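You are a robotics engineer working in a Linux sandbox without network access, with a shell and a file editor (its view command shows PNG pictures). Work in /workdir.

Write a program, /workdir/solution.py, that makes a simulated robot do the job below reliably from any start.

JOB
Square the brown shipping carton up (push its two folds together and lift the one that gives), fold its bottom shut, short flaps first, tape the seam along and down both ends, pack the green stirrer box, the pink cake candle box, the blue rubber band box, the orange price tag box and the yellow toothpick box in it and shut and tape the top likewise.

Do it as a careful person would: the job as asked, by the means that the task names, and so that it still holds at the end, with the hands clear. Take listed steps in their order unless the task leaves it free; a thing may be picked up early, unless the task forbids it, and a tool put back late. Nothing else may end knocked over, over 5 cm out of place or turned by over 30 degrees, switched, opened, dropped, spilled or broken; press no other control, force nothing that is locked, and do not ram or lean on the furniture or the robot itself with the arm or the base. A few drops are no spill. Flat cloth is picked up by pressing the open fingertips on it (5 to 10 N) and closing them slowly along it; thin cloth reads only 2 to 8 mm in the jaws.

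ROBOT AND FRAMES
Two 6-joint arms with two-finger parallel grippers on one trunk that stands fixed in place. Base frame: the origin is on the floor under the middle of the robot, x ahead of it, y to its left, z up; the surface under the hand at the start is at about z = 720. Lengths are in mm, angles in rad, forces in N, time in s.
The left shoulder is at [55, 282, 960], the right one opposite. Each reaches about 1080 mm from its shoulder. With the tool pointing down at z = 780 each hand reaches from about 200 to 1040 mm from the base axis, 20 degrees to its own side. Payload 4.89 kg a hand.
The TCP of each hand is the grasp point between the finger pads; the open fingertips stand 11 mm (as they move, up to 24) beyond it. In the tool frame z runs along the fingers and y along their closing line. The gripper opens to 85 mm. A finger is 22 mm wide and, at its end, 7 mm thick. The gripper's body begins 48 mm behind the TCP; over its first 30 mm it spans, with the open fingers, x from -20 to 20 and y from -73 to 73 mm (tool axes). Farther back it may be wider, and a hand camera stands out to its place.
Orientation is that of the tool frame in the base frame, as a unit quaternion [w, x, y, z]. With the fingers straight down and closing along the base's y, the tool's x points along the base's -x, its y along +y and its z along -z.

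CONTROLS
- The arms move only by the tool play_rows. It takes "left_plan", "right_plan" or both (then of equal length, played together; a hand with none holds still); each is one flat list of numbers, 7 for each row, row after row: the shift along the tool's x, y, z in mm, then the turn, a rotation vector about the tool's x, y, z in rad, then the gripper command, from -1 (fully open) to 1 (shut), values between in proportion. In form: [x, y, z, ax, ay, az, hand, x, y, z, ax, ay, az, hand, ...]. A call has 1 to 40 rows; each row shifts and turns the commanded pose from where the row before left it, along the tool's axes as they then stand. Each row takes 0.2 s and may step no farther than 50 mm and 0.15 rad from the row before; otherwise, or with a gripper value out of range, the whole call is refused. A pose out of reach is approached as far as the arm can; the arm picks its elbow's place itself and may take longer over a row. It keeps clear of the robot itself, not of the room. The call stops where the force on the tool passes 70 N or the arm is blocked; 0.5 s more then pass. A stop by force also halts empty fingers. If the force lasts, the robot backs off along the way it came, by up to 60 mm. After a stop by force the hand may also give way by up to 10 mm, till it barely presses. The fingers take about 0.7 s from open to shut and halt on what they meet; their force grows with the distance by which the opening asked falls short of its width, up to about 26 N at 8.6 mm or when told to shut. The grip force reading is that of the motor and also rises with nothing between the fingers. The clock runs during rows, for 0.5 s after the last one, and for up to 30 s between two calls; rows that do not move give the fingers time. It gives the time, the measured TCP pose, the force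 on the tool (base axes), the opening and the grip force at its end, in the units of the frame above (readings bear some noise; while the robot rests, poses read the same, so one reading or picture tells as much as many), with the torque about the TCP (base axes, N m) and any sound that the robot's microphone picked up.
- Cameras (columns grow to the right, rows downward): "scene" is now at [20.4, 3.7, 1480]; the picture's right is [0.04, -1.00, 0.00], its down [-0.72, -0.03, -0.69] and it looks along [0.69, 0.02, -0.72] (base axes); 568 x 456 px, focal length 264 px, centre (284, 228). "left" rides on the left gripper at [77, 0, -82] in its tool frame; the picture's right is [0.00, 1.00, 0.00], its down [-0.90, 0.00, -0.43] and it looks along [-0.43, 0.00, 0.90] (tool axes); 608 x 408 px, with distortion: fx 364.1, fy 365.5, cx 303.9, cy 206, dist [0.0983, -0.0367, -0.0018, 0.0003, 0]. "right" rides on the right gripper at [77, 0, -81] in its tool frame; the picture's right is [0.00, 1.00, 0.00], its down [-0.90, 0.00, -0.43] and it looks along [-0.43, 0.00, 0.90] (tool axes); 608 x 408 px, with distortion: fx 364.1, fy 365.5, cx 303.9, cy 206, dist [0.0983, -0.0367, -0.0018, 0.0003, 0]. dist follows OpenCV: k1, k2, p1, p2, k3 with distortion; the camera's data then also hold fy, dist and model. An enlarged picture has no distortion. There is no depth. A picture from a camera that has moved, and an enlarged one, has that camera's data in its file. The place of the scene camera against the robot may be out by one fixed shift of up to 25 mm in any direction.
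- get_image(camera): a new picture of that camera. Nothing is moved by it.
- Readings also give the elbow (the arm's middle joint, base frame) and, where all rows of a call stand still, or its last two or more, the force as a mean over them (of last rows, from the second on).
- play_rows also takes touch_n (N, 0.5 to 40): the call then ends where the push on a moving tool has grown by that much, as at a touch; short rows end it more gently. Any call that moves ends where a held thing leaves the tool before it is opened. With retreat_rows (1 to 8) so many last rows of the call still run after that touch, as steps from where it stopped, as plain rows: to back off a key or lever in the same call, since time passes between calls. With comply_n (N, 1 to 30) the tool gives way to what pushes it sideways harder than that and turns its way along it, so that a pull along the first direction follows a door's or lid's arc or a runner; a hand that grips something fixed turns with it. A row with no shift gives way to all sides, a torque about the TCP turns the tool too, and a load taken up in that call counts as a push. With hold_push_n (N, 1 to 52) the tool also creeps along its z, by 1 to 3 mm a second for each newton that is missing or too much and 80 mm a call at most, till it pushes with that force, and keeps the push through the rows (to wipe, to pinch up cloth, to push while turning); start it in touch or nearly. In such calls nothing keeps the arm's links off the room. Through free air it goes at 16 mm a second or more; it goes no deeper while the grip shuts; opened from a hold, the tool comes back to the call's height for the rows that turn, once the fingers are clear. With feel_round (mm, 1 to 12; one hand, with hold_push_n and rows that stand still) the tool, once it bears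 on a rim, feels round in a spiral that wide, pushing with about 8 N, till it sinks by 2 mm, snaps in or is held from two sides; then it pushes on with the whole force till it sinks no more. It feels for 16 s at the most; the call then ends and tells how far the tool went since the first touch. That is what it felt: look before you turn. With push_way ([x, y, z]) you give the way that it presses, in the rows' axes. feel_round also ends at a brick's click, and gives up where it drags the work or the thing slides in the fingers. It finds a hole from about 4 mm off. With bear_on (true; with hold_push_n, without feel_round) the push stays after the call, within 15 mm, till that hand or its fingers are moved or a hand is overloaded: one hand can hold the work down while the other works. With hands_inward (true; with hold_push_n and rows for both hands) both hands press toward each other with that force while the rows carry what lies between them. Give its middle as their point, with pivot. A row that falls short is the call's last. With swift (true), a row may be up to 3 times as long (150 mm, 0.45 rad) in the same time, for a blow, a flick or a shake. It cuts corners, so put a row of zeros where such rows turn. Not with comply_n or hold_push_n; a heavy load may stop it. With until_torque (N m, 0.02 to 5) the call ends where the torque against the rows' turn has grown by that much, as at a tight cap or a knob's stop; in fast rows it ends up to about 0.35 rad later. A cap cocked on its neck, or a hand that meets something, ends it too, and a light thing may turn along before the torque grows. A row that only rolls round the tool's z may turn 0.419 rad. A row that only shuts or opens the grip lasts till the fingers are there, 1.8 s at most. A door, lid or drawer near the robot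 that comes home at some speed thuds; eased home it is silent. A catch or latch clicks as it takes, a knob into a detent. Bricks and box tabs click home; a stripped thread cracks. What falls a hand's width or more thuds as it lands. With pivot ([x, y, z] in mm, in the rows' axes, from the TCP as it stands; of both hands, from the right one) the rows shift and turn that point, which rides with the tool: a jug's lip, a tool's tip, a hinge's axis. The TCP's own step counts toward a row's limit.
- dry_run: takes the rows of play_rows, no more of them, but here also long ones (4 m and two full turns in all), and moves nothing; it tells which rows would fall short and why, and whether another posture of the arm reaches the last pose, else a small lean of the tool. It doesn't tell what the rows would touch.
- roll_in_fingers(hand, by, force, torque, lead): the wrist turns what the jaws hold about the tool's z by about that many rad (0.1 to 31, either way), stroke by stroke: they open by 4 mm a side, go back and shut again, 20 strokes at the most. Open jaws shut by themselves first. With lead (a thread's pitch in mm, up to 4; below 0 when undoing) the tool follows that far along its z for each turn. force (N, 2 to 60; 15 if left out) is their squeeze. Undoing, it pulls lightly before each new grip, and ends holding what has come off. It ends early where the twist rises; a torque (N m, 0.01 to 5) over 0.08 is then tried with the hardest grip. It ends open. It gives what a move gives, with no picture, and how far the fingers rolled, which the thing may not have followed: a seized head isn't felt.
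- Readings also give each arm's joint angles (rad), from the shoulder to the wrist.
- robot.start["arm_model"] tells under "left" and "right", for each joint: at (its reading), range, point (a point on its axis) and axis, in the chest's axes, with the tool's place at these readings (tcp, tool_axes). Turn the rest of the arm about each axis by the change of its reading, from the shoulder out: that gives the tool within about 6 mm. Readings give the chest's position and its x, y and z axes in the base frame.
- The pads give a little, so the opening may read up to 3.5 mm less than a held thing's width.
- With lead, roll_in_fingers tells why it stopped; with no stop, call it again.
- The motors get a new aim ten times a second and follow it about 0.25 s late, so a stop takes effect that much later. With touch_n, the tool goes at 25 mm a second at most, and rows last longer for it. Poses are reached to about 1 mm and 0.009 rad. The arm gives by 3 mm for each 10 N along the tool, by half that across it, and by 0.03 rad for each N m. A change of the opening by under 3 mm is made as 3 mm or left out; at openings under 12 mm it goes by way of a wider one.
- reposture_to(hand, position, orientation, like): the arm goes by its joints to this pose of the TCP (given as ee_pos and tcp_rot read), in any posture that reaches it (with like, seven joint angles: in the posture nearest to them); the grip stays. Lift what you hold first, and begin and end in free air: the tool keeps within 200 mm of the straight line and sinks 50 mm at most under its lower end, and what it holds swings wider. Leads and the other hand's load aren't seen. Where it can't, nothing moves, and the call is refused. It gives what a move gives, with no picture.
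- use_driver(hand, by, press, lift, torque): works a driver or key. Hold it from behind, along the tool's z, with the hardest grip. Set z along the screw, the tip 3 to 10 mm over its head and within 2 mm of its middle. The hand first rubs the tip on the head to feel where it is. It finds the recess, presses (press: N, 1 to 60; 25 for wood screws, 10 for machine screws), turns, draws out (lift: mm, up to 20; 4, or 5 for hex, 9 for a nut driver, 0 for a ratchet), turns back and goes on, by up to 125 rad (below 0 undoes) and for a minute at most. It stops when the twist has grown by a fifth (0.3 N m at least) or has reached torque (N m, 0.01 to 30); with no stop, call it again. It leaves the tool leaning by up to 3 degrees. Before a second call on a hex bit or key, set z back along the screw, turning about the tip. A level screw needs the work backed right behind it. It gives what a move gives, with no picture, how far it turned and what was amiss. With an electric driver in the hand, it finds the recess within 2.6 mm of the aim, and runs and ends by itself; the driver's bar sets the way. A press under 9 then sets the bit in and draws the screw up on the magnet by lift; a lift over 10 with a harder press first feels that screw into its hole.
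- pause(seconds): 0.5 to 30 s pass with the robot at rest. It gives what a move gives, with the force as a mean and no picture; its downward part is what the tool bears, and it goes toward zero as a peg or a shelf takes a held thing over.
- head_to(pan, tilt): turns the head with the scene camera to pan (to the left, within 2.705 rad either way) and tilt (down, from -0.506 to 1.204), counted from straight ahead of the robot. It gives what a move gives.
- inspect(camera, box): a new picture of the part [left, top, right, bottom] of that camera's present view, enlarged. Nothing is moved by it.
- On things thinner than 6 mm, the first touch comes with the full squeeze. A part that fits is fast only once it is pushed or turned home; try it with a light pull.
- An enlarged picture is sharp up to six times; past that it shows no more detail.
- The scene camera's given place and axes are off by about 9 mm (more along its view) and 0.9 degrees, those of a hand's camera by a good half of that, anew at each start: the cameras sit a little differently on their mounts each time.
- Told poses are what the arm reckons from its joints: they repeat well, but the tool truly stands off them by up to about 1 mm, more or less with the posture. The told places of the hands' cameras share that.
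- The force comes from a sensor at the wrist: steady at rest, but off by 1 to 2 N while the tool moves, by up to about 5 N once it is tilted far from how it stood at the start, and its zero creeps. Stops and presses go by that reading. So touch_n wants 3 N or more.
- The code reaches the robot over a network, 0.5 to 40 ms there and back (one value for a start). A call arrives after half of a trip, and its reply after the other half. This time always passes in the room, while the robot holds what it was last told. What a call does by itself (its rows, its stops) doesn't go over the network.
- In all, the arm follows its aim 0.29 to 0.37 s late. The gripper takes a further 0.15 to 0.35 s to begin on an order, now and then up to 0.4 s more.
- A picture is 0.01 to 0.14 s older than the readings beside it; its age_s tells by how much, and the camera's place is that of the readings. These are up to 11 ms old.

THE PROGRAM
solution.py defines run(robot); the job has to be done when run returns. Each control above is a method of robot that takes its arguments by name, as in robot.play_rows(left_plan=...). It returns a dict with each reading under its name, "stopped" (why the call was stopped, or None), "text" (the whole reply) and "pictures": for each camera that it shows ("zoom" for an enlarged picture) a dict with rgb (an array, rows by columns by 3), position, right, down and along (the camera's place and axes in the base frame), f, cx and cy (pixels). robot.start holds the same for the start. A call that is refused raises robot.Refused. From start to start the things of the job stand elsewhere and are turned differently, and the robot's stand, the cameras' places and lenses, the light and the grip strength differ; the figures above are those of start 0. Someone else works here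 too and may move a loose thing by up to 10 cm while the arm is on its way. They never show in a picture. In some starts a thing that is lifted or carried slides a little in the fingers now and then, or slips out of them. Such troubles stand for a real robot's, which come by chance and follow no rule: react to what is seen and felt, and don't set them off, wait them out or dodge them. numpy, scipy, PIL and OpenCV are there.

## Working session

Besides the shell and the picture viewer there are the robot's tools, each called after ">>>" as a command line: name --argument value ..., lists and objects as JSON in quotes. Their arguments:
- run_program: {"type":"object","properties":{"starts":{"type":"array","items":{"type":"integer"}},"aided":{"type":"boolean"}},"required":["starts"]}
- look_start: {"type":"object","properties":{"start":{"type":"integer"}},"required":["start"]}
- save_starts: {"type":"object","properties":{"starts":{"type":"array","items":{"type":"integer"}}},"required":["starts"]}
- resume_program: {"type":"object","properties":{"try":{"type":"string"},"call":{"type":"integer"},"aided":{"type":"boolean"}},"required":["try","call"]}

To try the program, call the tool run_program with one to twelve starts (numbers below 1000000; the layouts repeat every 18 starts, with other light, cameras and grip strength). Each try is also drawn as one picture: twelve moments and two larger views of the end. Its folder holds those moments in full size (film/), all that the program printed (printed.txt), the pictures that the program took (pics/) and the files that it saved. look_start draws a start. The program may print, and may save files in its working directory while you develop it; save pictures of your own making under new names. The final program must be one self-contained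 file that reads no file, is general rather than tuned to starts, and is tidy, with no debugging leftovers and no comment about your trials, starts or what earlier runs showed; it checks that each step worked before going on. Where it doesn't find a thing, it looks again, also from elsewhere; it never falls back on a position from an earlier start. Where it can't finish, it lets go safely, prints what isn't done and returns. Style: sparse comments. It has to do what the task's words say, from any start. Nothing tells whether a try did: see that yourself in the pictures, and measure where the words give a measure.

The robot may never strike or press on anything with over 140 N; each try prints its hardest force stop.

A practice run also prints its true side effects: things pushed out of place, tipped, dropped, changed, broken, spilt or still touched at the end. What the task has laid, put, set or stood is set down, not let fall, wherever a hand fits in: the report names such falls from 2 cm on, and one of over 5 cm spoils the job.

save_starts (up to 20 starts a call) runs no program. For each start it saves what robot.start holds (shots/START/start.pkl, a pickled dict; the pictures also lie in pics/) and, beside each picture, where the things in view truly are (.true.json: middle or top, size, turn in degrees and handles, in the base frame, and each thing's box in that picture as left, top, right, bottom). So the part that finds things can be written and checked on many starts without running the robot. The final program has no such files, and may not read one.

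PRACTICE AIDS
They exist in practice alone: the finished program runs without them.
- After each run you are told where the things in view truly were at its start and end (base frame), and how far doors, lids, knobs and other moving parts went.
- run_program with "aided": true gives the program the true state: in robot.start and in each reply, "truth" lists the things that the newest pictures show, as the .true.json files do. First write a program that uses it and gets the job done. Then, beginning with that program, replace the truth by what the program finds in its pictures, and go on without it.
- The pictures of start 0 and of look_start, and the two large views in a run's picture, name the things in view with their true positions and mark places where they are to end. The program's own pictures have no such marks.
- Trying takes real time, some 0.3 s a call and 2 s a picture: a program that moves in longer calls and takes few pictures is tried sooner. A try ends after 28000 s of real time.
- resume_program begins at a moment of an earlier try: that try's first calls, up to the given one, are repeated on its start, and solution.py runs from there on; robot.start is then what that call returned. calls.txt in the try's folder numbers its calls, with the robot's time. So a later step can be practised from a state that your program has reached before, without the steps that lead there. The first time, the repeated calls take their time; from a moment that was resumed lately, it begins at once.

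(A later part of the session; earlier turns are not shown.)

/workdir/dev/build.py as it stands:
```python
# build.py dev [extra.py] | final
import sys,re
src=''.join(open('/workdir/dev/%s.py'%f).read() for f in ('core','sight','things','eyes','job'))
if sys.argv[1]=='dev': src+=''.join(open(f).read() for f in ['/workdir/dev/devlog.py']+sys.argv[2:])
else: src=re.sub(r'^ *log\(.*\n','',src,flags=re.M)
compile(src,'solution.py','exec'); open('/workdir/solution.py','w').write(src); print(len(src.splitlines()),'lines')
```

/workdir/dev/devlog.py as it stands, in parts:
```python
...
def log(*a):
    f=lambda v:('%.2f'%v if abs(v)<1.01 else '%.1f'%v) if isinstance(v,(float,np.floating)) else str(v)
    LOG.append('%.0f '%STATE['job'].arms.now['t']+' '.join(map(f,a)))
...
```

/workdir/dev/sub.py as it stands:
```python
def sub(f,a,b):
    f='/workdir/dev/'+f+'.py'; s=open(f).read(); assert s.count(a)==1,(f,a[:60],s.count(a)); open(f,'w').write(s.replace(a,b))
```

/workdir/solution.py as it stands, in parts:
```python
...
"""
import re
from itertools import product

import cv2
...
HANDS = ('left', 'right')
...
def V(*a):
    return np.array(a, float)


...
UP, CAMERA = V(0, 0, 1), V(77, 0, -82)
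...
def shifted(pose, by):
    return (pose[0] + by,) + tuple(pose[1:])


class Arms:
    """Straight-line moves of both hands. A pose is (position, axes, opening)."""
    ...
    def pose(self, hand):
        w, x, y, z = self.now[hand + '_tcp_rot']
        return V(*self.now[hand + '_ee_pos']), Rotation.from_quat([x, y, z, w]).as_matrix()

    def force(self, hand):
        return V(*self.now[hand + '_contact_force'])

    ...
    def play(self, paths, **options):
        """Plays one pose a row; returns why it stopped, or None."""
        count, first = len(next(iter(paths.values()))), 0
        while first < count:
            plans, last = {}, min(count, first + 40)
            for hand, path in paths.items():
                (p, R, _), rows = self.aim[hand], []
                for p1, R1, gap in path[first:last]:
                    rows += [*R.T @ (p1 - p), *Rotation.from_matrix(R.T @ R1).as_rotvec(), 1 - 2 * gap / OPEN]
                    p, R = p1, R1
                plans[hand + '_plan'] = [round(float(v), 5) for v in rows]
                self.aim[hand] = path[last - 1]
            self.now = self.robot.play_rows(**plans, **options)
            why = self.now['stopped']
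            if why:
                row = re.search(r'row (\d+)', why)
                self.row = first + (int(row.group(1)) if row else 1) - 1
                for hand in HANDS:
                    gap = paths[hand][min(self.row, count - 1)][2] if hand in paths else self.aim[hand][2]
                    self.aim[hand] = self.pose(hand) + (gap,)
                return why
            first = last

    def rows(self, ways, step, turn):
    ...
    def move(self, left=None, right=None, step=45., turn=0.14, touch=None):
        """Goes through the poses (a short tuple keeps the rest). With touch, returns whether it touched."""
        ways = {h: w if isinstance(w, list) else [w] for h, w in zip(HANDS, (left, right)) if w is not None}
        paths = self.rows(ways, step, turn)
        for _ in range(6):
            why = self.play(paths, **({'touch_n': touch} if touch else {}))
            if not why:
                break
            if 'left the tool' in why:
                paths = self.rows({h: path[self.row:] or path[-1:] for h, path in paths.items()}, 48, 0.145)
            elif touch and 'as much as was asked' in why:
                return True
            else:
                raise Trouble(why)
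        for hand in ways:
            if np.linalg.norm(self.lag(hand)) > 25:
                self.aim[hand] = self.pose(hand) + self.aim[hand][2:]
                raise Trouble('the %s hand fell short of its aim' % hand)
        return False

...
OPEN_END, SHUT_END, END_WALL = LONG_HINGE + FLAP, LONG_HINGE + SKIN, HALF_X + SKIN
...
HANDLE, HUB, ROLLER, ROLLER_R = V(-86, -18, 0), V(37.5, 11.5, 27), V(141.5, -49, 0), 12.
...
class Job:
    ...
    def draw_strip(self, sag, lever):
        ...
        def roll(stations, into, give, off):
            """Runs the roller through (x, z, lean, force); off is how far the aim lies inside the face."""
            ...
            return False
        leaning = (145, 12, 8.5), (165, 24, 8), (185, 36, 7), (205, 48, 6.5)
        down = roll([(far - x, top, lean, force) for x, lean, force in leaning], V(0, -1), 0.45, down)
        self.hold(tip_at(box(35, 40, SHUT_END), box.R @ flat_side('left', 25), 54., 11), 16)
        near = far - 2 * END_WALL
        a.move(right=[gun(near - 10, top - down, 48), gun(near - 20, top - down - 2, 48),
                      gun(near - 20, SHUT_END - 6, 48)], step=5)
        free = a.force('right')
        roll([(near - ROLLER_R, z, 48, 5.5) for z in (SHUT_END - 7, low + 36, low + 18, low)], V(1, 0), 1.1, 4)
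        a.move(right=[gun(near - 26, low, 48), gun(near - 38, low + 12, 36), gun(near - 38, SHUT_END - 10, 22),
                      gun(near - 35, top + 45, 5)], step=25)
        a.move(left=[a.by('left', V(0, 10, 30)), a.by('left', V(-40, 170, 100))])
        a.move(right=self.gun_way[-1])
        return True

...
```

```bash
cd /workdir; python3 - <<'EOF'
exec(open('/workdir/dev/sub.py').read())
sub('core','''            if why:
                row = re.search''','''            if why:
                log('STOP', why[:70], list(paths), self.force('left'), self.force('right'))
                row = re.search''')
sub('core','''        paths = self.rows(ways, step, turn)
        for _ in range(6):
''','''        paths, still = self.rows(ways, step, turn), {h: [self.aim[h]] for h in HANDS if h not in ways}
        for _ in range(6):
''')
sub('core','''                paths = self.rows({h: path[self.row:] or path[-1:] for h, path in paths.items()}, 48, 0.145)
''','''                to_go = {h: path[self.row:] or path[-1:] for h, path in paths.items()}
                for _ in range(3):  # a stop also eases the other hand, which may be holding something down
                    if not still or not self.play(self.rows(still, 4, turn)):
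                        break
                paths = self.rows(to_go, 48, 0.145)
''')
sub('core','''import re
''','''import re
from contextlib import suppress
''')
sub('job','''        roll([(near - ROLLER_R, z, 48, 5.5) for z in (SHUT_END - 7, low + 36, low + 18, low)], V(1, 0), 1.1, 4)
''','''        with suppress(Trouble):  # the strip is looked over next, and drawn again if it falls short
            roll([(near - ROLLER_R, z, 48, 5.5) for z in (SHUT_END - 7, low + 36, low + 18, low)], V(1, 0), 1.1, 4)
''')
EOF
cat > dev/x9.py <<'EOF'
# dev only: emulated "left the tool" stops (both aims fall back to the measured poses)
import random
_play=Arms.play; INJ={'n':0}
def play(s,paths,**o):
    if 'rng' not in INJ: INJ['rng']=random.Random(int(s.robot.start['left_ee_pos'][0]*10)); INJ['mode']=INJ['rng'].randrange(1000)
    fr=sys._getframe(1); names=[]
    while fr and len(names)<6: names.append(fr.f_code.co_name); fr=fr.f_back
    count=len(next(iter(paths.values())))
    pressing=max(np.linalg.norm(s.force(h)) for h in HANDS)>8
    if names[0]=='move' and not o and pressing and count>=2 and len(paths)==1 and INJ['rng'].random()<0.3 and s.now['t']>INJ.get('t',0)+4:
        k=INJ['rng'].randrange(1,count)
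        why=_play(s,{h:p[:k] for h,p in paths.items()})
        if why: return why
        before=[s.force(h) for h in HANDS]
        _play(s,{h:[s.pose(h)+s.aim[h][2:]] for h in HANDS})
        log('INJECT',names[1:3],list(paths),k,count,*before,'->',*[s.force(h) for h in HANDS]); INJ['t']=s.now['t']
        s.row=k-1
        return 'stopped in row %d: the held thing left the tool'%k
    return _play(s,paths,**o)
Arms.play=play
# the second hold of the first strip is made too weak, so that the near end fails
_hold=Job.hold
def hold(s,pose,force):
    INJ['n']+=force==16
    weak=force==16 and INJ['n']==1 and INJ['mode']%2
    if weak: log('INJECT weak hold'); s.arms.move(left=[shifted(pose,50*UP),shifted(pose,12*UP)]); return
    _hold(s,pose,force)
Job.hold=hold
EOF
python3 dev/build.py dev dev/x9.py; grep -n "^def log\|^import\|^from" solution.py
```

```text
1593 lines
5:import re
6:from contextlib import suppress
7:from itertools import product
9:import cv2
10:import numpy as np
11:from scipy.optimize import least_squares
12:from scipy.spatial import ConvexHull
13:from scipy.spatial.transform import Rotation
1524:import sys, pickle, traceback
1526:def log(*a):
1567:import random
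```

>>> run_program --starts '[3006,3025,3044,3064,3087,3111]'

```text
start 3006: the program ran to its end; ended at 707 s after 472 calls; force stops 0; side effects: none; picture: runs/056_start3006/film.png
truly, at the start (base frame, mm): brown shipping carton middle [739.0, 10.0, 722.0], turned -96.0 degrees; green stirrer box middle [625.0, 222.0, 747.0], turned -92.0 degrees; brown shipping carton inside top [695.0, 14.0, 793.0], turned -96.0 degrees; pink cake candle box middle [710.0, 222.0, 745.0], turned -86.0 degrees; blue rubber band box middle [755.0, -306.0, 749.0], turned -96.0 degrees; orange price tag box middle [792.0, 222.0, 746.0], turned -93.0 degrees; yellow toothpick box middle [665.0, -302.0, 747.0], turned -90.0 degrees; short goods board middle [713.0, -304.0, 726.0], turned -93.0 degrees; long goods board middle [750.0, 222.0, 730.0], turned -90.0 degrees; red tape gun middle [758.0, -478.0, 749.0], turned 8.0 degrees; brown shipping carton left bottom flap middle [661.0, 53.0, 728.0], turned to 0.0 degrees (shut 90.0, open 0.0); brown shipping carton right wall middle [722.0, -165.0, 724.0], turned to 2.0 degrees (shut 90.0, open 0.0); brown shipping carton right bottom flap middle [640.0, -156.0, 724.0], turned to -0.0 degrees (shut 90.0, open 0.0); brown shipping carton back wall middle [726.0, -129.0, 731.0], turned to 178.0 degrees (shut 90.0, open 0.0); brown shipping carton back bottom flap middle [640.0, -121.0, 731.0], turned to 0.0 degrees (shut 90.0, open 0.0); brown shipping carton right top flap middle [804.0, -172.0, 724.0], turned to -0.0 degrees (shut 90.0, open 0.0)
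truly, at the end (base frame, mm): brown shipping carton middle [692.0, 22.0, 772.0], turned -3.0 degrees; green stirrer box middle [738.0, -51.0, 742.0], turned -93.0 degrees; brown shipping carton front top flap middle [689.0, -14.0, 823.0], turned to 90.3 degrees (shut 90.0, open 0.0); long goods board middle [750.0, 222.0, 730.0], turned -90.0 degrees; red tape gun middle [765.0, -494.0, 749.0], turned -7.0 degrees; brown shipping carton left top flap middle [620.0, -44.0, 819.0], turned to 90.0 degrees (shut 90.0, open 0.0); brown shipping carton right top flap middle [762.0, -55.0, 819.0], turned to 90.0 degrees (shut 90.0, open 0.0); rubber ball middle [875.0, 222.0, 754.0], turned -90.0 degrees; brown shipping carton back top flap middle [692.0, -86.0, 823.0], turned to 90.2 degrees (shut 90.0, open 0.0); brown shipping carton left wall middle [584.0, -44.0, 772.0], turned to 87.3 degrees (shut 90.0, open 0.0); brown shipping carton right wall middle [797.0, -56.0, 772.0], turned to 87.3 degrees (shut 90.0, open 0.0); short goods board middle [713.0, -304.0, 726.0], turned -93.0 degrees; brown shipping carton left bottom flap middle [620.0, -44.0, 725.0], turned to 89.7 degrees (shut 90.0, open 0.0); brown shipping carton back wall middle [690.0, -122.0, 772.0], turned to 92.7 degrees (shut 90.0, open 0.0)
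truly, parts that move: brown shipping carton left bottom flap turns from 90 (shut) to 0 (open) degrees: 0 at the start, 0 to 90.9 on the way, 89.7 at the end; brown shipping carton right wall turns from 90 (shut) to 0 (open) degrees: 2 at the start, 2 to 134.3 on the way, 87.3 at the end; brown shipping carton right bottom flap turns from 90 (shut) to 0 (open) degrees: -0 at the start, -0 to 90 on the way, 89.7 at the end; brown shipping carton back wall turns from 90 (shut) to 0 (open) degrees: 178 at the start, 45.7 to 178 on the way, 92.7 at the end; brown shipping carton back bottom flap turns from 90 (shut) to 0 (open) degrees: 0 at the start, 0 to 90.3 on the way, 90 at the end; brown shipping carton right top flap turns from 90 (shut) to 0 (open) degrees: -0 at the start, -0 to 90 on the way, 90 at the end; brown shipping carton left wall turns from 90 (shut) to 0 (open) degrees: 2 at the start, 2 to 134.3 on the way, 87.3 at the end; brown shipping carton front bottom flap turns from 90 (shut) to 0 (open) degrees: 0 at the start, 0 to 90.3 on the way, 90 at the end
The carton is packed, shut and taped.

start 3025: the program ran to its end; ended at 270 s after 182 calls; force stops 0; side effects: none; picture: runs/056_start3025/film.png
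truly, at the start (base frame, mm): brown shipping carton middle [808.0, -48.0, 722.0], turned -91.0 degrees; green stirrer box middle [722.0, 189.0, 747.0], turned -95.0 degrees; brown shipping carton inside top [764.0, -47.0, 793.0], turned -91.0 degrees; pink cake candle box middle [807.0, 184.0, 745.0], turned -89.0 degrees; blue rubber band box middle [836.0, -373.0, 749.0], turned -100.0 degrees; orange price tag box middle [950.0, 115.0, 746.0], turned 2.0 degrees; yellow toothpick box middle [747.0, -362.0, 747.0], turned -94.0 degrees; short goods board middle [795.0, -368.0, 726.0], turned -97.0 degrees; brown shipping carton right bottom flap middle [723.0, -222.0, 724.0], turned to -0.0 degrees (shut 90.0, open 0.0); brown shipping carton back bottom flap middle [719.0, -186.0, 731.0], turned to 0.0 degrees (shut 90.0, open 0.0); brown shipping carton right wall middle [805.0, -223.0, 724.0], turned to 2.0 degrees (shut 90.0, open 0.0); red tape gun middle [843.0, -517.0, 749.0], turned 3.0 degrees; brown shipping carton back wall middle [806.0, -188.0, 731.0], turned to 178.0 degrees (shut 90.0, open 0.0); brown shipping carton left bottom flap middle [727.0, -11.0, 728.0], turned to 0.0 degrees (shut 90.0, open 0.0); brown shipping carton right top flap middle [887.0, -225.0, 724.0], turned to -0.0 degrees (shut 90.0, open 0.0); brown shipping carton back top flap middle [892.0, -190.0, 731.0], turned to 0.0 degrees (shut 90.0, open 0.0)
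truly, at the end (base frame, mm): brown shipping carton middle [797.0, -38.0, 841.0], turned -177.0 degrees; green stirrer box middle [722.0, 189.0, 747.0], turned -95.0 degrees; brown shipping carton inside top [801.0, -109.0, 886.0], turned -177.0 degrees; pink cake candle box middle [807.0, 184.0, 745.0], turned -89.0 degrees; blue rubber band box middle [836.0, -373.0, 749.0], turned -100.0 degrees; orange price tag box middle [950.0, 115.0, 746.0], turned 2.0 degrees; yellow toothpick box middle [747.0, -362.0, 747.0], turned -94.0 degrees; brown shipping carton right bottom flap middle [727.0, -115.0, 888.0], turned to 89.9 degrees (shut 90.0, open 0.0); brown shipping carton back bottom flap middle [797.0, -146.0, 892.0], turned to 90.3 degrees (shut 90.0, open 0.0); brown shipping carton front bottom flap middle [799.0, -73.0, 892.0], turned to 90.3 degrees (shut 90.0, open 0.0); brown shipping carton right wall middle [691.0, -116.0, 841.0], turned to 87.3 degrees (shut 90.0, open 0.0); brown shipping carton left bottom flap middle [869.0, -104.0, 888.0], turned to 89.9 degrees (shut 90.0, open 0.0); short goods board middle [795.0, -368.0, 726.0], turned -97.0 degrees; brown shipping carton back wall middle [799.0, -181.0, 841.0], turned to 92.7 degrees (shut 90.0, open 0.0); red tape gun middle [845.0, -527.0, 749.0], turned -7.0 degrees; brown shipping carton left wall middle [905.0, -103.0, 841.0], turned to 87.3 degrees (shut 90.0, open 0.0)
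truly, parts that move: brown shipping carton right bottom flap turns from 90 (shut) to 0 (open) degrees: -0 at the start, -0 to 91.8 on the way, 89.9 at the end; brown shipping carton back bottom flap turns from 90 (shut) to 0 (open) degrees: 0 at the start, 0 to 90.4 on the way, 90.3 at the end; brown shipping carton right wall turns from 90 (shut) to 0 (open) degrees: 2 at the start, 2 to 134.8 on the way, 87.3 at the end; brown shipping carton back wall turns from 90 (shut) to 0 (open) degrees: 178 at the start, 45.2 to 178 on the way, 92.7 at the end; brown shipping carton left bottom flap turns from 90 (shut) to 0 (open) degrees: 0 at the start, 0 to 92.2 on the way, 89.9 at the end; brown shipping carton right top flap turns from 90 (shut) to 0 (open) degrees: -0 at the start, -0 to 0.2 on the way, 0.1 at the end; brown shipping carton back top flap turns from 90 (shut) to 0 (open) degrees: 0 at the start, 0 to 3.7 on the way, 1.7 at the end; brown shipping carton left wall turns from 90 (shut) to 0 (open) degrees: 2 at the start, 2 to 134.8 on the way, 87.3 at the end
While letting go: the right hand fell short of its aim
Stopped: the right hand fell short of its aim. Not done: tape the bottom, turn it over, pack the goods, shut the top, tape the top, put the tape gun back.

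start 3044: the program ran to its end; ended at 277 s after 188 calls; force stops 0; side effects: none; picture: runs/056_start3044/film.png
truly, at the start (base frame, mm): brown shipping carton middle [763.0, 9.0, 722.0], turned -90.0 degrees; green stirrer box middle [623.0, 222.0, 747.0], turned -94.0 degrees; brown shipping carton inside top [718.0, 9.0, 793.0], turned -90.0 degrees; pink cake candle box middle [708.0, 219.0, 745.0], turned -88.0 degrees; blue rubber band box middle [718.0, -304.0, 749.0], turned -91.0 degrees; orange price tag box middle [862.0, 269.0, 746.0], turned 177.0 degrees; yellow toothpick box middle [628.0, -307.0, 747.0], turned -85.0 degrees; short goods board middle [676.0, -306.0, 726.0], turned -88.0 degrees; brown shipping carton right bottom flap middle [680.0, -166.0, 724.0], turned to -0.0 degrees (shut 90.0, open 0.0); red tape gun middle [760.0, -473.0, 749.0], turned 10.0 degrees; brown shipping carton back bottom flap middle [676.0, -131.0, 731.0], turned to 0.0 degrees (shut 90.0, open 0.0); brown shipping carton right wall middle [762.0, -166.0, 724.0], turned to 2.0 degrees (shut 90.0, open 0.0); brown shipping carton back wall middle [762.0, -131.0, 731.0], turned to 178.0 degrees (shut 90.0, open 0.0); long goods board middle [748.0, 217.0, 730.0], turned -92.0 degrees; brown shipping carton right top flap middle [845.0, -166.0, 724.0], turned to -0.0 degrees (shut 90.0, open 0.0); brown shipping carton back top flap middle [849.0, -131.0, 731.0], turned to 0.0 degrees (shut 90.0, open 0.0)
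truly, at the end (base frame, mm): brown shipping carton middle [749.0, 17.0, 841.0], turned -177.0 degrees; green stirrer box middle [623.0, 222.0, 747.0], turned -94.0 degrees; brown shipping carton inside top [754.0, -55.0, 886.0], turned -177.0 degrees; pink cake candle box middle [708.0, 219.0, 745.0], turned -88.0 degrees; blue rubber band box middle [718.0, -304.0, 749.0], turned -91.0 degrees; orange price tag box middle [862.0, 269.0, 746.0], turned 177.0 degrees; yellow toothpick box middle [628.0, -307.0, 747.0], turned -85.0 degrees; brown shipping carton right bottom flap middle [679.0, -61.0, 888.0], turned to 89.9 degrees (shut 90.0, open 0.0); brown shipping carton back bottom flap middle [749.0, -91.0, 892.0], turned to 90.2 degrees (shut 90.0, open 0.0); brown shipping carton front bottom flap middle [751.0, -19.0, 892.0], turned to 90.2 degrees (shut 90.0, open 0.0); brown shipping carton right wall middle [644.0, -62.0, 841.0], turned to 87.3 degrees (shut 90.0, open 0.0); brown shipping carton left bottom flap middle [821.0, -49.0, 888.0], turned to 89.9 degrees (shut 90.0, open 0.0); brown shipping carton back wall middle [752.0, -127.0, 841.0], turned to 92.7 degrees (shut 90.0, open 0.0); short goods board middle [676.0, -306.0, 726.0], turned -88.0 degrees; red tape gun middle [763.0, -487.0, 749.0], turned -5.0 degrees; brown shipping carton left wall middle [857.0, -49.0, 841.0], turned to 87.3 degrees (shut 90.0, open 0.0)
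truly, parts that move: brown shipping carton right bottom flap turns from 90 (shut) to 0 (open) degrees: -0 at the start, -0 to 91.9 on the way, 89.9 at the end; brown shipping carton back bottom flap turns from 90 (shut) to 0 (open) degrees: 0 at the start, 0 to 90.4 on the way, 90.2 at the end; brown shipping carton right wall turns from 90 (shut) to 0 (open) degrees: 2 at the start, 2 to 134.3 on the way, 87.3 at the end; brown shipping carton back wall turns from 90 (shut) to 0 (open) degrees: 178 at the start, 45.7 to 178 on the way, 92.7 at the end; brown shipping carton right top flap turns from 90 (shut) to 0 (open) degrees: -0 at the start, -0 to 0.2 on the way, 0.2 at the end; brown shipping carton back top flap turns from 90 (shut) to 0 (open) degrees: 0 at the start, -0.1 to 2.4 on the way, 0.7 at the end; brown shipping carton left bottom flap turns from 90 (shut) to 0 (open) degrees: 0 at the start, 0 to 91.5 on the way, 89.9 at the end; brown shipping carton left wall turns from 90 (shut) to 0 (open) degrees: 2 at the start, 2 to 134.3 on the way, 87.3 at the end
While letting go: the right hand fell short of its aim
Stopped: the right hand fell short of its aim. Not done: tape the bottom, turn it over, pack the goods, shut the top, tape the top, put the tape gun back.

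start 3064: the program ran to its end; ended at 659 s after 427 calls; force stops 0; side effects: none; picture: runs/056_start3064/film.png
truly, at the start (base frame, mm): brown shipping carton middle [849.0, -99.0, 722.0], turned -93.0 degrees; green stirrer box middle [709.0, 123.0, 747.0], turned -94.0 degrees; brown shipping carton inside top [805.0, -96.0, 793.0], turned -93.0 degrees; pink cake candle box middle [794.0, 120.0, 745.0], turned -88.0 degrees; blue rubber band box middle [828.0, -400.0, 749.0], turned -95.0 degrees; orange price tag box middle [875.0, 71.0, 746.0], turned -115.0 degrees; yellow toothpick box middle [739.0, -396.0, 747.0], turned -89.0 degrees; brown shipping carton right bottom flap middle [756.0, -269.0, 724.0], turned to -0.0 degrees (shut 90.0, open 0.0); brown shipping carton back bottom flap middle [754.0, -234.0, 731.0], turned to 0.0 degrees (shut 90.0, open 0.0); short goods board middle [787.0, -398.0, 726.0], turned -92.0 degrees; brown shipping carton back wall middle [841.0, -239.0, 731.0], turned to 178.0 degrees (shut 90.0, open 0.0); brown shipping carton front bottom flap middle [763.0, -94.0, 722.0], turned to 0.0 degrees (shut 90.0, open 0.0); brown shipping carton back top flap middle [927.0, -244.0, 731.0], turned to 0.0 degrees (shut 90.0, open 0.0); brown shipping carton left bottom flap middle [769.0, -59.0, 728.0], turned to 0.0 degrees (shut 90.0, open 0.0); long goods board middle [834.0, 118.0, 730.0], turned -92.0 degrees; red tape gun middle [849.0, -576.0, 749.0], turned 4.0 degrees
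truly, at the end (base frame, mm): brown shipping carton middle [751.0, -45.0, 772.0], turned -3.0 degrees; brown shipping carton front top flap middle [749.0, -81.0, 823.0], turned to 90.3 degrees (shut 90.0, open 0.0); long goods board middle [834.0, 118.0, 730.0], turned -92.0 degrees; red tape gun middle [853.0, -589.0, 749.0], turned -7.0 degrees; brown shipping carton left top flap middle [679.0, -111.0, 819.0], turned to 90.0 degrees (shut 90.0, open 0.0); brown shipping carton right top flap middle [821.0, -123.0, 819.0], turned to 90.0 degrees (shut 90.0, open 0.0); brown shipping carton back top flap middle [751.0, -153.0, 823.0], turned to 90.2 degrees (shut 90.0, open 0.0); brown shipping carton front bottom flap middle [749.0, -81.0, 722.0], turned to 90.0 degrees (shut 90.0, open 0.0); rubber ball middle [959.0, 114.0, 754.0], turned -92.0 degrees; brown shipping carton left wall middle [643.0, -111.0, 772.0], turned to 87.3 degrees (shut 90.0, open 0.0); brown shipping carton right wall middle [857.0, -123.0, 772.0], turned to 87.3 degrees (shut 90.0, open 0.0); short goods board middle [787.0, -398.0, 726.0], turned -92.0 degrees; brown shipping carton left bottom flap middle [679.0, -111.0, 725.0], turned to 89.7 degrees (shut 90.0, open 0.0); brown shipping carton back wall middle [749.0, -189.0, 772.0], turned to 92.7 degrees (shut 90.0, open 0.0)
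truly, parts that move: brown shipping carton right bottom flap turns from 90 (shut) to 0 (open) degrees: -0 at the start, -0 to 91.3 on the way, 89.7 at the end; brown shipping carton back bottom flap turns from 90 (shut) to 0 (open) degrees: 0 at the start, 0 to 90.4 on the way, 90 at the end; brown shipping carton back wall turns from 90 (shut) to 0 (open) degrees: 178 at the start, 45.4 to 178 on the way, 92.7 at the end; brown shipping carton front bottom flap turns from 90 (shut) to 0 (open) degrees: 0 at the start, 0 to 90.3 on the way, 90 at the end; brown shipping carton back top flap turns from 90 (shut) to 0 (open) degrees: 0 at the start, -95.3 to 90.3 on the way, 90.2 at the end; brown shipping carton left bottom flap turns from 90 (shut) to 0 (open) degrees: 0 at the start, 0 to 91.8 on the way, 89.7 at the end; brown shipping carton left wall turns from 90 (shut) to 0 (open) degrees: 2 at the start, 2 to 134.6 on the way, 87.3 at the end; brown shipping carton right top flap turns from 90 (shut) to 0 (open) degrees: -0 at the start, -0 to 91.6 on the way, 90 at the end
The carton is packed, shut and taped.

start 3087: the program ran to its end; ended at 282 s after 185 calls; force stops 0; side effects: none; picture: runs/056_start3087/film.png
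truly, at the start (base frame, mm): brown shipping carton middle [774.0, 13.0, 722.0], turned -83.0 degrees; green stirrer box middle [713.0, 224.0, 747.0], turned -96.0 degrees; brown shipping carton inside top [730.0, 7.0, 793.0], turned -83.0 degrees; pink cake candle box middle [810.0, 222.0, 745.0], turned -86.0 degrees; blue rubber band box middle [827.0, -320.0, 749.0], turned -97.0 degrees; orange price tag box middle [897.0, 172.0, 746.0], turned 52.0 degrees; yellow toothpick box middle [737.0, -314.0, 747.0], turned -91.0 degrees; short goods board middle [785.0, -317.0, 726.0], turned -94.0 degrees; long goods board middle [850.0, 222.0, 730.0], turned -90.0 degrees; brown shipping carton left bottom flap middle [688.0, 37.0, 728.0], turned to 0.0 degrees (shut 90.0, open 0.0); brown shipping carton right bottom flap middle [715.0, -171.0, 724.0], turned to -0.0 degrees (shut 90.0, open 0.0); brown shipping carton left wall middle [770.0, 48.0, 728.0], turned to 2.0 degrees (shut 90.0, open 0.0); brown shipping carton back bottom flap middle [706.0, -137.0, 731.0], turned to 0.0 degrees (shut 90.0, open 0.0); red tape gun middle [860.0, -490.0, 749.0], turned 15.0 degrees; brown shipping carton front bottom flap middle [689.0, 2.0, 722.0], turned to 0.0 degrees (shut 90.0, open 0.0); brown shipping carton right wall middle [796.0, -161.0, 724.0], turned to 2.0 degrees (shut 90.0, open 0.0)
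truly, at the end (base frame, mm): brown shipping carton middle [804.0, 11.0, 841.0], turned -178.0 degrees; green stirrer box middle [713.0, 224.0, 747.0], turned -96.0 degrees; brown shipping carton inside top [806.0, -61.0, 886.0], turned -178.0 degrees; pink cake candle box middle [810.0, 222.0, 745.0], turned -86.0 degrees; blue rubber band box middle [827.0, -320.0, 749.0], turned -97.0 degrees; orange price tag box middle [897.0, 172.0, 746.0], turned 52.0 degrees; yellow toothpick box middle [737.0, -314.0, 747.0], turned -91.0 degrees; brown shipping carton right bottom flap middle [731.0, -64.0, 888.0], turned to 89.9 degrees (shut 90.0, open 0.0); brown shipping carton back bottom flap middle [800.0, -97.0, 892.0], turned to 90.3 degrees (shut 90.0, open 0.0); brown shipping carton front bottom flap middle [805.0, -25.0, 892.0], turned to 90.3 degrees (shut 90.0, open 0.0); brown shipping carton right wall middle [696.0, -64.0, 841.0], turned to 87.3 degrees (shut 90.0, open 0.0); brown shipping carton left bottom flap middle [874.0, -57.0, 888.0], turned to 89.9 degrees (shut 90.0, open 0.0); brown shipping carton back wall middle [801.0, -133.0, 841.0], turned to 92.7 degrees (shut 90.0, open 0.0); short goods board middle [785.0, -317.0, 726.0], turned -94.0 degrees; red tape gun middle [866.0, -505.0, 749.0], turned 0.0 degrees; brown shipping carton left wall middle [909.0, -58.0, 841.0], turned to 87.3 degrees (shut 90.0, open 0.0)
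truly, parts that move: brown shipping carton left bottom flap turns from 90 (shut) to 0 (open) degrees: 0 at the start, 0 to 93 on the way, 89.9 at the end; brown shipping carton right bottom flap turns from 90 (shut) to 0 (open) degrees: -0 at the start, -0 to 91.9 on the way, 89.9 at the end; brown shipping carton left wall turns from 90 (shut) to 0 (open) degrees: 2 at the start, 2 to 135 on the way, 87.3 at the end; brown shipping carton back bottom flap turns from 90 (shut) to 0 (open) degrees: 0 at the start, 0 to 90.4 on the way, 90.3 at the end; brown shipping carton front bottom flap turns from 90 (shut) to 0 (open) degrees: 0 at the start, 0 to 90.3 on the way, 90.3 at the end; brown shipping carton right wall turns from 90 (shut) to 0 (open) degrees: 2 at the start, 2 to 135 on the way, 87.3 at the end; brown shipping carton left top flap turns from 90 (shut) to 0 (open) degrees: 0 at the start, 0 to 0 on the way, 0 at the end; brown shipping carton back wall turns from 90 (shut) to 0 (open) degrees: 178 at the start, 45 to 178 on the way, 92.7 at the end
While letting go: the right hand fell short of its aim
Stopped: the right hand fell short of its aim. Not done: tape the bottom, turn it over, pack the goods, shut the top, tape the top, put the tape gun back.

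start 3111: the program ran to its end; ended at 689 s after 455 calls; force stops 0; side effects: none; picture: runs/056_start3111/film.png
truly, at the start (base frame, mm): brown shipping carton middle [762.0, -97.0, 722.0], turned -96.0 degrees; green stirrer box middle [609.0, 152.0, 747.0], turned -104.0 degrees; brown shipping carton inside top [718.0, -93.0, 793.0], turned -96.0 degrees; pink cake candle box middle [707.0, 113.0, 745.0], turned -88.0 degrees; blue rubber band box middle [745.0, -402.0, 749.0], turned -95.0 degrees; orange price tag box middle [789.0, 110.0, 746.0], turned -95.0 degrees; yellow toothpick box middle [655.0, -398.0, 747.0], turned -89.0 degrees; brown shipping carton back bottom flap middle [662.0, -228.0, 731.0], turned to 0.0 degrees (shut 90.0, open 0.0); brown shipping carton back wall middle [748.0, -237.0, 731.0], turned to 178.0 degrees (shut 90.0, open 0.0); short goods board middle [703.0, -401.0, 726.0], turned -92.0 degrees; long goods board middle [747.0, 112.0, 730.0], turned -92.0 degrees; brown shipping carton front bottom flap middle [677.0, -89.0, 722.0], turned to 0.0 degrees (shut 90.0, open 0.0); brown shipping carton left bottom flap middle [684.0, -54.0, 728.0], turned to 0.0 degrees (shut 90.0, open 0.0); brown shipping carton back top flap middle [834.0, -245.0, 731.0], turned to 0.0 degrees (shut 90.0, open 0.0); brown shipping carton left wall middle [766.0, -62.0, 728.0], turned to 2.0 degrees (shut 90.0, open 0.0); rubber ball middle [872.0, 107.0, 754.0], turned -92.0 degrees
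truly, at the end (base frame, mm): brown shipping carton middle [693.0, -47.0, 772.0], turned -4.0 degrees; green stirrer box middle [738.0, -121.0, 742.0], turned -93.0 degrees; brown shipping carton front top flap middle [690.0, -82.0, 823.0], turned to 90.3 degrees (shut 90.0, open 0.0); long goods board middle [747.0, 112.0, 730.0], turned -92.0 degrees; red tape gun middle [768.0, -589.0, 749.0], turned -6.0 degrees; brown shipping carton left top flap middle [620.0, -113.0, 819.0], turned to 90.0 degrees (shut 90.0, open 0.0); brown shipping carton right top flap middle [762.0, -124.0, 819.0], turned to 90.0 degrees (shut 90.0, open 0.0); rubber ball middle [872.0, 107.0, 754.0], turned -92.0 degrees; brown shipping carton back top flap middle [692.0, -155.0, 823.0], turned to 90.2 degrees (shut 90.0, open 0.0); brown shipping carton front bottom flap middle [690.0, -82.0, 722.0], turned to 90.0 degrees (shut 90.0, open 0.0); brown shipping carton left wall middle [585.0, -112.0, 772.0], turned to 87.3 degrees (shut 90.0, open 0.0); brown shipping carton right wall middle [798.0, -125.0, 772.0], turned to 87.3 degrees (shut 90.0, open 0.0); short goods board middle [704.0, -401.0, 726.0], turned -92.0 degrees; brown shipping carton back wall middle [690.0, -190.0, 772.0], turned to 92.7 degrees (shut 90.0, open 0.0)
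truly, parts that move: brown shipping carton back bottom flap turns from 90 (shut) to 0 (open) degrees: 0 at the start, 0 to 90.4 on the way, 90 at the end; brown shipping carton back wall turns from 90 (shut) to 0 (open) degrees: 178 at the start, 45.4 to 178 on the way, 92.7 at the end; brown shipping carton front bottom flap turns from 90 (shut) to 0 (open) degrees: 0 at the start, -1.2 to 90.3 on the way, 90 at the end; brown shipping carton left bottom flap turns from 90 (shut) to 0 (open) degrees: 0 at the start, 0 to 93.3 on the way, 89.7 at the end; brown shipping carton back top flap turns from 90 (shut) to 0 (open) degrees: 0 at the start, -96.6 to 90.4 on the way, 90.2 at the end; brown shipping carton left wall turns from 90 (shut) to 0 (open) degrees: 2 at the start, 2 to 134.6 on the way, 87.3 at the end; brown shipping carton right bottom flap turns from 90 (shut) to 0 (open) degrees: -0 at the start, -0 to 91.6 on the way, 89.7 at the end; brown shipping carton right wall turns from 90 (shut) to 0 (open) degrees: 2 at the start, 2 to 134.6 on the way, 87.3 at the end
The carton is packed, shut and taped.
```

```bash
cd /workdir; grep -c "weak" runs/056_*/log.txt; grep -h "STOP" runs/056_*/log.txt | grep -v "as much as\|push on" | cut -c1-170 | head -30; echo; grep -A32 "weak" runs/056_start3044/log.txt | cut -c1-150; echo; grep -A3 "INJECT \[" runs/056_start3006/log.txt | cut -c1-170 | head -50
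```

```text
runs/056_start3006/log.txt:1
runs/056_start3025/log.txt:1
runs/056_start3044/log.txt:1
runs/056_start3064/log.txt:0
runs/056_start3087/log.txt:1
runs/056_start3111/log.txt:0
23 STOP stopped in row 5 (right hand): the force on the tool changed by as muc ['right'] [-0.1 -0.1  0.5] [0.  0.3 1.6]
26 STOP stopped in row 1 (right hand): the held thing left the tool; the comma ['right'] [-0.2  0.1  0.4] [ 0.3  0.  -0.7]
32 STOP stopped in row 5 (right hand): the force on the tool changed by as muc ['right'] [-0.2 -0.1  0.6] [0.2 0.1 1.1]
43 STOP stopped in row 6 (left hand): the force on the tool changed by as much ['left'] [-0.3  0.   1.3] [-0.3 -0.1  0.2]
58 STOP stopped in row 6 (right hand): the force on the tool changed by as muc ['right'] [0.1 0.8 1.5] [ 0.4 -0.1  1.9]
97 STOP stopped in row 3 (left hand): the held thing left the tool; the comman ['left', 'right'] [-4.5  4.5  1.6] [ 1.5 -1.4  1. ]
305 STOP stopped in row 3 (left hand): the held thing left the tool; the comman ['left'] [-2.3  1.   1. ] [ 0.7 -0.6 -3.3]
324 STOP stopped in row 11 (right hand): the force on the tool changed by as mu ['right'] [-2.4  0.8  1.1] [ 1.4  1.  -3. ]
681 STOP stopped in row 3 (left hand): the held thing left the tool; the comman ['left'] [-2.6  1.2  0.6] [ 1.  -0.1 -3.7]
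700 STOP stopped in row 12 (right hand): the force on the tool changed by as mu ['right'] [-1.8  1.4  0.8] [ 1.8  1.  -1.9]
24 STOP stopped in row 5 (right hand): the force on the tool changed by as muc ['right'] [0.2 0.2 0.2] [-0.5  0.1  1.3]
33 STOP stopped in row 6 (left hand): the force on the tool changed by as much ['left'] [0.3 0.3 0.8] [-0.3 -0.1  0.3]
48 STOP stopped in row 6 (right hand): the force on the tool changed by as muc ['right'] [0.8 0.6 1.2] [-1.  -0.7 -0.4]
254 STOP stopped in row 1 (left hand): the held thing left the tool; the comman ['left'] [-0.1 -0.8  0.1] [-1.3 -0.4 -5.6]
266 STOP stopped in row 11 (right hand): the force on the tool changed by as mu ['right'] [-0.4 -1.3 -0.1] [-2.4 -0.4 -0.1]
24 STOP stopped in row 5 (right hand): the force on the tool changed by as muc ['right'] [-0.2 -0.1  0.6] [0.1 0.1 1. ]
29 STOP stopped in row 2 (right hand): the held thing left the tool; the comma ['right'] [-0.8 -0.6  0.3] [-0.2 -0.4 -0.6]
34 STOP stopped in row 5 (right hand): the force on the tool changed by as muc ['right'] [ 1.1 -0.7  0.4] [-0.1 -0.1  1.1]
43 STOP stopped in row 6 (left hand): the force on the tool changed by as much ['left'] [0.9 0.  1.3] [ 0.3 -0.1 -0.2]
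58 STOP stopped in row 6 (right hand): the force on the tool changed by as muc ['right'] [0.8 0.8 1.1] [0.4 0.5 0.6]
262 STOP stopped in row 4 (left hand): the held thing left the tool; the comman ['left'] [1.5 0.1 1.2] [ 0.7  1.  -4.3]
272 STOP stopped in row 9 (right hand): the force on the tool changed by as muc ['right'] [2.1 1.  1.8] [-1.1 -0.5 -3.3]
25 STOP stopped in row 5 (right hand): the force on the tool changed by as muc ['right'] [0.1 0.  0. ] [0.4 0.9 1.1]
29 STOP stopped in row 1 (right hand): the held thing left the tool; the comma ['right'] [0.4 0.1 0. ] [ 0.   0.  -0.6]
37 STOP stopped in row 6 (left hand): the force on the tool changed by as much ['left'] [0.2 0.1 0.5] [0.2 0.1 0.2]
53 STOP stopped in row 6 (right hand): the force on the tool changed by as muc ['right'] [0.5 0.7 1.2] [0.5 0.4 2.2]
158 STOP stopped in row 1 (right hand): the held thing left the tool; the comma ['right'] [-0.5  1.2  7.2] [1.9 0.4 2.1]
237 STOP stopped in row 3 (left hand): the held thing left the tool; the comman ['left'] [-0.2  0.1 -0.2] [ 0.9  0.  -2.7]
257 STOP stopped in row 12 (right hand): the force on the tool changed by as mu ['right'] [-0.4  0.2  0.1] [2.7 0.1 0.7]
590 STOP stopped in row 1 (left hand): the held thing left the tool; the comman ['left', 'right'] [-0.3 -0.9  1.5] [ 0.6  0.5 -1. ]

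225 INJECT weak hold
231   roll -120 46 off 4.0 push 0.6 gap 22.1 [-115.2    1.2   43.5] [-0.3 -0.6  0.4]
232   roll -120 46 off 10.4 push 0.4 gap 22.1 [-108.9    1.6   43.5] [ 0.  -0.7  0.5]
233   roll -120 46 off 16.8 push 0.2 gap 22.1 [-102.7    1.5   43.2] [-0.4 -0.2  0.2]
234   roll -120 46 off 23.2 push 0.2 gap 22.1 [-96.1   1.7  43.5] [-0.2 -0.6  0. ]
234   roll -120 46 off 29.6 push 0.2 gap 22.1 [-89.5   1.8  43.2] [-0.1 -0.4  0.1]
235   roll -120 46 off 36.0 push 0.2 gap 22.1 [-83.5   2.   43.3] [-0.2 -0.5  0.3]
236   roll -120 46 off 42.4 push 0.1 gap 22.1 [-76.6   1.1  43.3] [-0.3 -0.4  0.5]
237   roll -120 46 off 48.8 push -0.1 gap 22.1 [-70.5   1.6  43.9] [-0.1 -0.4  0.4]
238   roll -120 46 off 55.2 push 0.3 gap 22.1 [-64.3   1.7  43.9] [ 0.1 -0.6  0.6]
245 carton [735.  -54.3   3.2   8.7] 0.64
245 carton [751.4 -53.8   3.   -2.5] 0.93
245 tape 0.73 0.71
245 tape -0.01 -0.02
257 roller -2.7 -12.0 0.96
257 sag (np.float64(4.241575197947059), array([-189.3,   31. ,    0. ]))
Traceback (most recent call last):
  File "solution.py", line 1515, in run
    step()
    ~~~~^^
  File "solution.py", line 1314, in tape
    if not self.draw_strip(*seat):
           ~~~~~~~~~~~~~~~^^^^^^^
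  File "solution.py", line 1267, in draw_strip
    a.move(right=[gun(end + 14, top + 35, 5), gun(end + 14, low, 5)])
    ~~~~~~^^^^^^^^^^^^^^^^^^^^^^^^^^^^^^^^^^^^^^^^^^^^^^^^^^^^^^^^^^^
  File "solution.py", line 169, in move
    raise Trouble('the %s hand fell short of its aim' % hand)
<run_path>.Trouble: the right hand fell short of its aim

262 STOP stopped in row 4 (left hand): the held thing left the tool; the comman ['left'] [1.5 0.1 1.2] [ 0.7  1.  -4.3]
272 STOP stopped in row 9 (right hand): the force on the tool changed by as muc ['right'] [2.1 1.  1.8] [-1.1 -0.5 -3.3]
272 gun down [-0.4 -0.1  4.1] [-1.1 -0.5 -3.3]

35 INJECT ['lay_out', 'square_up'] ['right'] 1 2 [-0.5 -0.2  0.4] [ 0.3  0.  -0.2] -> [0.2 0.1 0.3] [ 0.   0.1 -0.2]
37 flat [638.1 -63.4  -0.1] 0.68
41 flat [638.1 -63.5  -0.1] 0.80
43 STOP stopped in row 6 (left hand): the force on the tool changed by as much ['left'] [-0.3  0.   1.3] [-0.3 -0.1  0.2]
--
137 INJECT ['shut', 'run'] ['left'] 4 7 [-4.3  4.1  3.3] [ 0.6 -4.1 11.7] -> [-2.3  0.8  2.5] [ 0.5 -1.9  3.9]
139 left half [-2.1  3.3  7.9] [ 0.1 -3.5 11.6] 
145 left flap [-0.5 -1.3 17.2] [ 0.7 -0.4  8.4] 
147 carton [689.4 -55.8   2.3  -1. ] 0.64
151 INJECT ['see_gun', 'take_gun'] ['right'] 8 14 [-0.7 -0.7 17.4] [-0.2  0.3  0.3] -> [-2.3 -1.7  8. ] [0.5 0.2 0.3]
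155 gun at [ 757.8 -479.1  749. ] 7.7
164 gun 21.9 [2.1 0.8 0.1]
171 roller -0.68 -6.0 0.97
--
178 INJECT ['roll', 'draw_strip'] ['right'] 2 3 [-4.2 -1.3 16.5] [ 5.7 -0.8 -4.1] -> [-3.4 -1.6  8.2] [ 1.5 -0.3 -3.6]
181   roll 120 13 off 6.8 push 4.8 gap 21.9 [122.4  -0.3  13.7] [-4.  -2.  16.5]
182   roll 120 31 off 7.8 push 5.0 gap 21.9 [121.8  -0.4  31.2] [-4.8 -1.7 16.8]
183   roll 120 45 off 8.5 push 5.4 gap 21.9 [121.6  -0.6  45.5] [-5.4 -1.5 17.1]
--
190 INJECT ['roll', 'draw_strip'] ['right'] 1 6 [-2.1 -2.  15.9] [ 2.1 -0.3  4.9] -> [-2.4 -2.5  3.6] [ 0.8 -0.6 -0.7]
193   roll 67 65 off 3.9 push 7.2 gap 21.9 [69.4  0.3 65.1] [-1.8 -1.8 17.1]
194   roll 37 65 off 4.7 push 10.0 gap 21.9 [39.2  0.3 65.2] [-1.6 -1.9 17. ]
196 INJECT ['roll', 'draw_strip'] ['right'] 3 5 [-1.7 -1.8 17.6] [ 2.2 -0.5  4.8] -> [-3.3 -2.4  4.5] [ 1.1 -0.4 -3.2]
199   roll 7 65 off 4.3 push 7.9 gap 21.9 [ 9.5  0.5 65.2] [-1.9 -1.5 17.3]
200   roll -23 65 off 4.7 push 10.1 gap 21.9 [-20.4   0.7  65.2] [-2.  -1.6 17. ]
205 tape 0.39 0.23
--
246 INJECT ['draw_strip', 'tape'] ['right'] 2 9 [-4.6 -2.  17.5] [ 0.3 -0.4 -2.8] -> [-2.9 -2.3  3.9] [ 0.9 -0.7 -3.3]
251   roll 120 -5 off 4.0 push 9.4 gap 21.9 [129.3   0.3  -3.4] [-6.6 -0.9 17.7]
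252   roll 120 -5 off -1.5 push 6.0 gap 21.9 [129.7   0.   -4.1] [-4.9 -1.1 17.9]
253   roll 120 13 off -2.1 push 5.1 gap 21.9 [129.2  -0.8  13.5] [-6.  -1.2 18. ]
--
256 INJECT ['roll', 'draw_strip'] ['right'] 2 3 [-6.6 -1.  17.7] [ 6.2 -0.2 -4.7] -> [-3.5 -2.3  3.5] [ 2.3 -0.3 -3.8]
258   roll 120 45 off -1.7 push 5.2 gap 21.9 [129.6  -1.   45.1] [-5.9 -0.4 18.3]
262   roll 110 65 off 2.0 push 2.6 gap 21.9 [108.5  -0.   64.4] [-2.9 -0.5 17.9]
263   roll 110 65 off 3.7 push 7.5 gap 21.9 [108.4  -0.1  64.1] [-2.7 -0.7 17.7]
--
275 INJECT ['draw_strip', 'tape'] ['left'] 9 16 [-3.1  0.1  1. ] [ 1.9 -0.3  6. ] -> [-3.2 -0.2  0.9] [ 1.3 -0.6 -1.4]
279 tape 0.36 0.17
280   roll -25 65 off 4.9 push 9.9 gap 21.9 [-24.5   1.3  64.3] [-2.7  1.3  1.2]
283   roll -45 65 off 4.3 push 6.9 gap 21.9 [-43.    1.1  64.5] [-2.6  1.4  1.3]
--
625 INJECT ['draw_strip', 'tape'] ['right'] 3 9 [-3.5 -3.2 16.8] [ 0.5 -0.2 -2.7] -> [-2.5 -1.3  7.5] [ 0.6 -0.5 -3.3]
629   roll 120 -5 off 4.0 push 2.3 gap 21.9 [119.3  -0.7  -5.6] [-3.3 -2.  16.3]
630   roll 120 -5 off 8.4 push 5.0 gap 21.9 [118.7  -0.5  -6.3] [-3.7 -2.2 16.4]
631   roll 120 13 off 9.1 push 4.6 gap 21.9 [118.5  -0.8  11.5] [-3.6 -2.5 16.3]
--
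668 INJECT ['roll', 'draw_strip'] ['right'] 1 2 [-5.2  1.6 18.2] [-0.8  0.9 -2.7] -> [-2.4  1.4  3.9] [ 0.5  0.8 -3.4]
670   roll -121 46 off 4.0 push 5.5 gap 21.9 [-122.9   -0.2   43.6] [-4.6  1.4 18.1]
672   roll -121 31 off 4.0 push 6.0 gap 21.9 [-122.3   -0.7   28.8] [-4.5  1.3 18.3]
```

```bash
cd /workdir; tail -22 runs/056_start3044/calls.txt | tr '\n' ';'; cat > dev/probe.py <<'EOF'
import numpy as np
def run(robot):
    r=robot.start
    print(r['text'][:1500])
EOF
cp dev/probe.py solution.py; grep -A14 "weak" runs/056_start3006/log.txt | cut -c1-120; cat dev/kin.py | head -60; cat dev/off.py
```

```text
167 243.0 s play_rows;168 245.0 s play_rows;169 245.0 s inspect;170 245.5 s inspect;171 247.8 s inspect;172 251.0 s play_rows;173 252.3 s play_rows;174 253.8 s play_rows;175 254.6 s play_rows;176 255.5 s play_rows;177 256.6 s pause;178 256.6 s inspect;179 257.6 s play_rows;180 259.6 s play_rows;181 260.5 s play_rows;182 261.7 s play_rows;183 262.6 s play_rows;184 264.3 s play_rows;185 269.9 s play_rows;186 272.3 s play_rows;187 273.8 s play_rows;188 276.6 s play_rows;214 INJECT weak hold
219   roll -117 46 off 4.0 push 1.1 gap 21.9 [-113.3    1.2   45.9] [-1.9  1.5  1.1]
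220   roll -117 46 off 8.4 push 0.8 gap 21.9 [-108.9    0.9   45.8] [-2.   1.8  1.4]
221   roll -117 46 off 14.8 push 1.1 gap 21.9 [-102.7    0.8   45.8] [-2.   1.7  1.3]
222   roll -117 46 off 19.2 push 1.1 gap 21.9 [-98.3   1.1  46.1] [-1.8  1.4  1.2]
223   roll -117 46 off 23.6 push 1.3 gap 21.9 [-93.7   0.9  45.8] [-1.6  1.5  0.9]
224   roll -117 46 off 28.0 push 0.9 gap 21.9 [-89.6   1.1  46.1] [-2.   1.9  1.2]
224   roll -117 46 off 34.4 push 0.9 gap 21.9 [-83.3   0.8  45.9] [-2.   1.6  1.2]
225   roll -117 46 off 40.8 push 1.2 gap 21.9 [-77.    1.   45.8] [-2.1  1.7  1.4]
226   roll -117 46 off 45.2 push 1.2 gap 21.9 [-72.4   1.1  46.1] [-2.   1.7  1. ]
233 carton [727.6 -54.3   4.7   7.4] 0.70
233 tape 0.73 0.26
233 tape -0.01 -0.02
243 roller 0.68 -5.5 0.96
243 sag (np.float64(2.234877967756399), array([-192.3,   31. ,    0. ]))
class Arm:
    def __init__(s,model,chest):
        k=[0,1,3,4,5,6]
        s.q0=np.array(model['at'])[k]; s.lim=np.array(model['range'])[k]
        s.pt=np.array(model['point'])[k]+chest; s.ax=np.array(model['axis'])[k]
        s.ax/=np.linalg.norm(s.ax,axis=1)[:,None]
        s.tcp=np.array(model['tcp'])+chest; s.R0=Rot.from_matrix(np.array(model['tool_axes']).T).as_matrix()
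    def fk(s,q):
        R=np.eye(3); t=np.zeros(3); pts=[]; axs=[]
        for p,a,d in zip(s.pt,s.ax,q-s.q0):
            pts.append(R@p+t); axs.append(R@a)
            M=cv2.Rodrigues(a*d)[0]; t=t+R@(p-M@p); R=R@M
        return R@s.tcp+t,R@s.R0,np.array(pts),np.array(axs)
    def ik(s,q,p,R,n=30):
        q=np.array(q,float)
        for _ in range(n):
            p1,R1,pts,axs=s.fk(q)
            e=np.r_[p-p1,300*Rot.from_matrix(R@R1.T).as_rotvec()]
            if np.linalg.norm(e)<0.05: break
            J=np.vstack([np.cross(axs,p1-pts).T,300*axs.T])
            d=np.linalg.solve(J.T@J+25*np.eye(6),J.T@e)
            q+=d/max(1,np.abs(d).max()/0.4)
        return q,np.linalg.norm(e)
    def follow(s,q,poses,show=True):
        p,R=s.fk(q)[:2]; out=[]
        for P in poses:
            P=(np.array(P[0],float),P[1]); w=Rot.from_matrix(R.T@P[1]).as_rotvec(); n=int(max(np.linalg.norm(P[0]-p)/30,np.linalg.norm(w)/0.1))+1
            worst=0; mar=9; step=0
            for i in range(1,n+1):
                q1,e=s.ik(q,p+(P[0]-p)*i/n,R@Rot.from_rotvec(w*i/n).as_matrix()); step=max(step,np.abs(q1-q).max()); q=q1
                worst=max(worst,e); mar=min(mar,(q-s.lim[:,0]).min(),(s.lim[:,1]-q).min())
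            p,R=P[:2]; out.append((q,worst,mar,step))
            if show:
                pts=s.fk(q)[2]
                print('  q',np.round(q,2).tolist(),'err %.1f margin %.2f step %.2f'%(worst,mar,step),'w1',pts[3].astype(int),'w2',pts[4].astype(int))
        return q if show else out
import pickle,sys
exec(open('/workdir/dev/base.py').read()); exec(open('/workdir/dev/kin.py').read())
S0=pickle.load(open('/workdir/shots/0/start.pkl','rb'))
ARM={h:Arm(S0['arm_model'][h],np.array(S0['chest position'])) for h in HANDS}
Q0={h:ARM[h].q0.copy() for h in HANDS}
```

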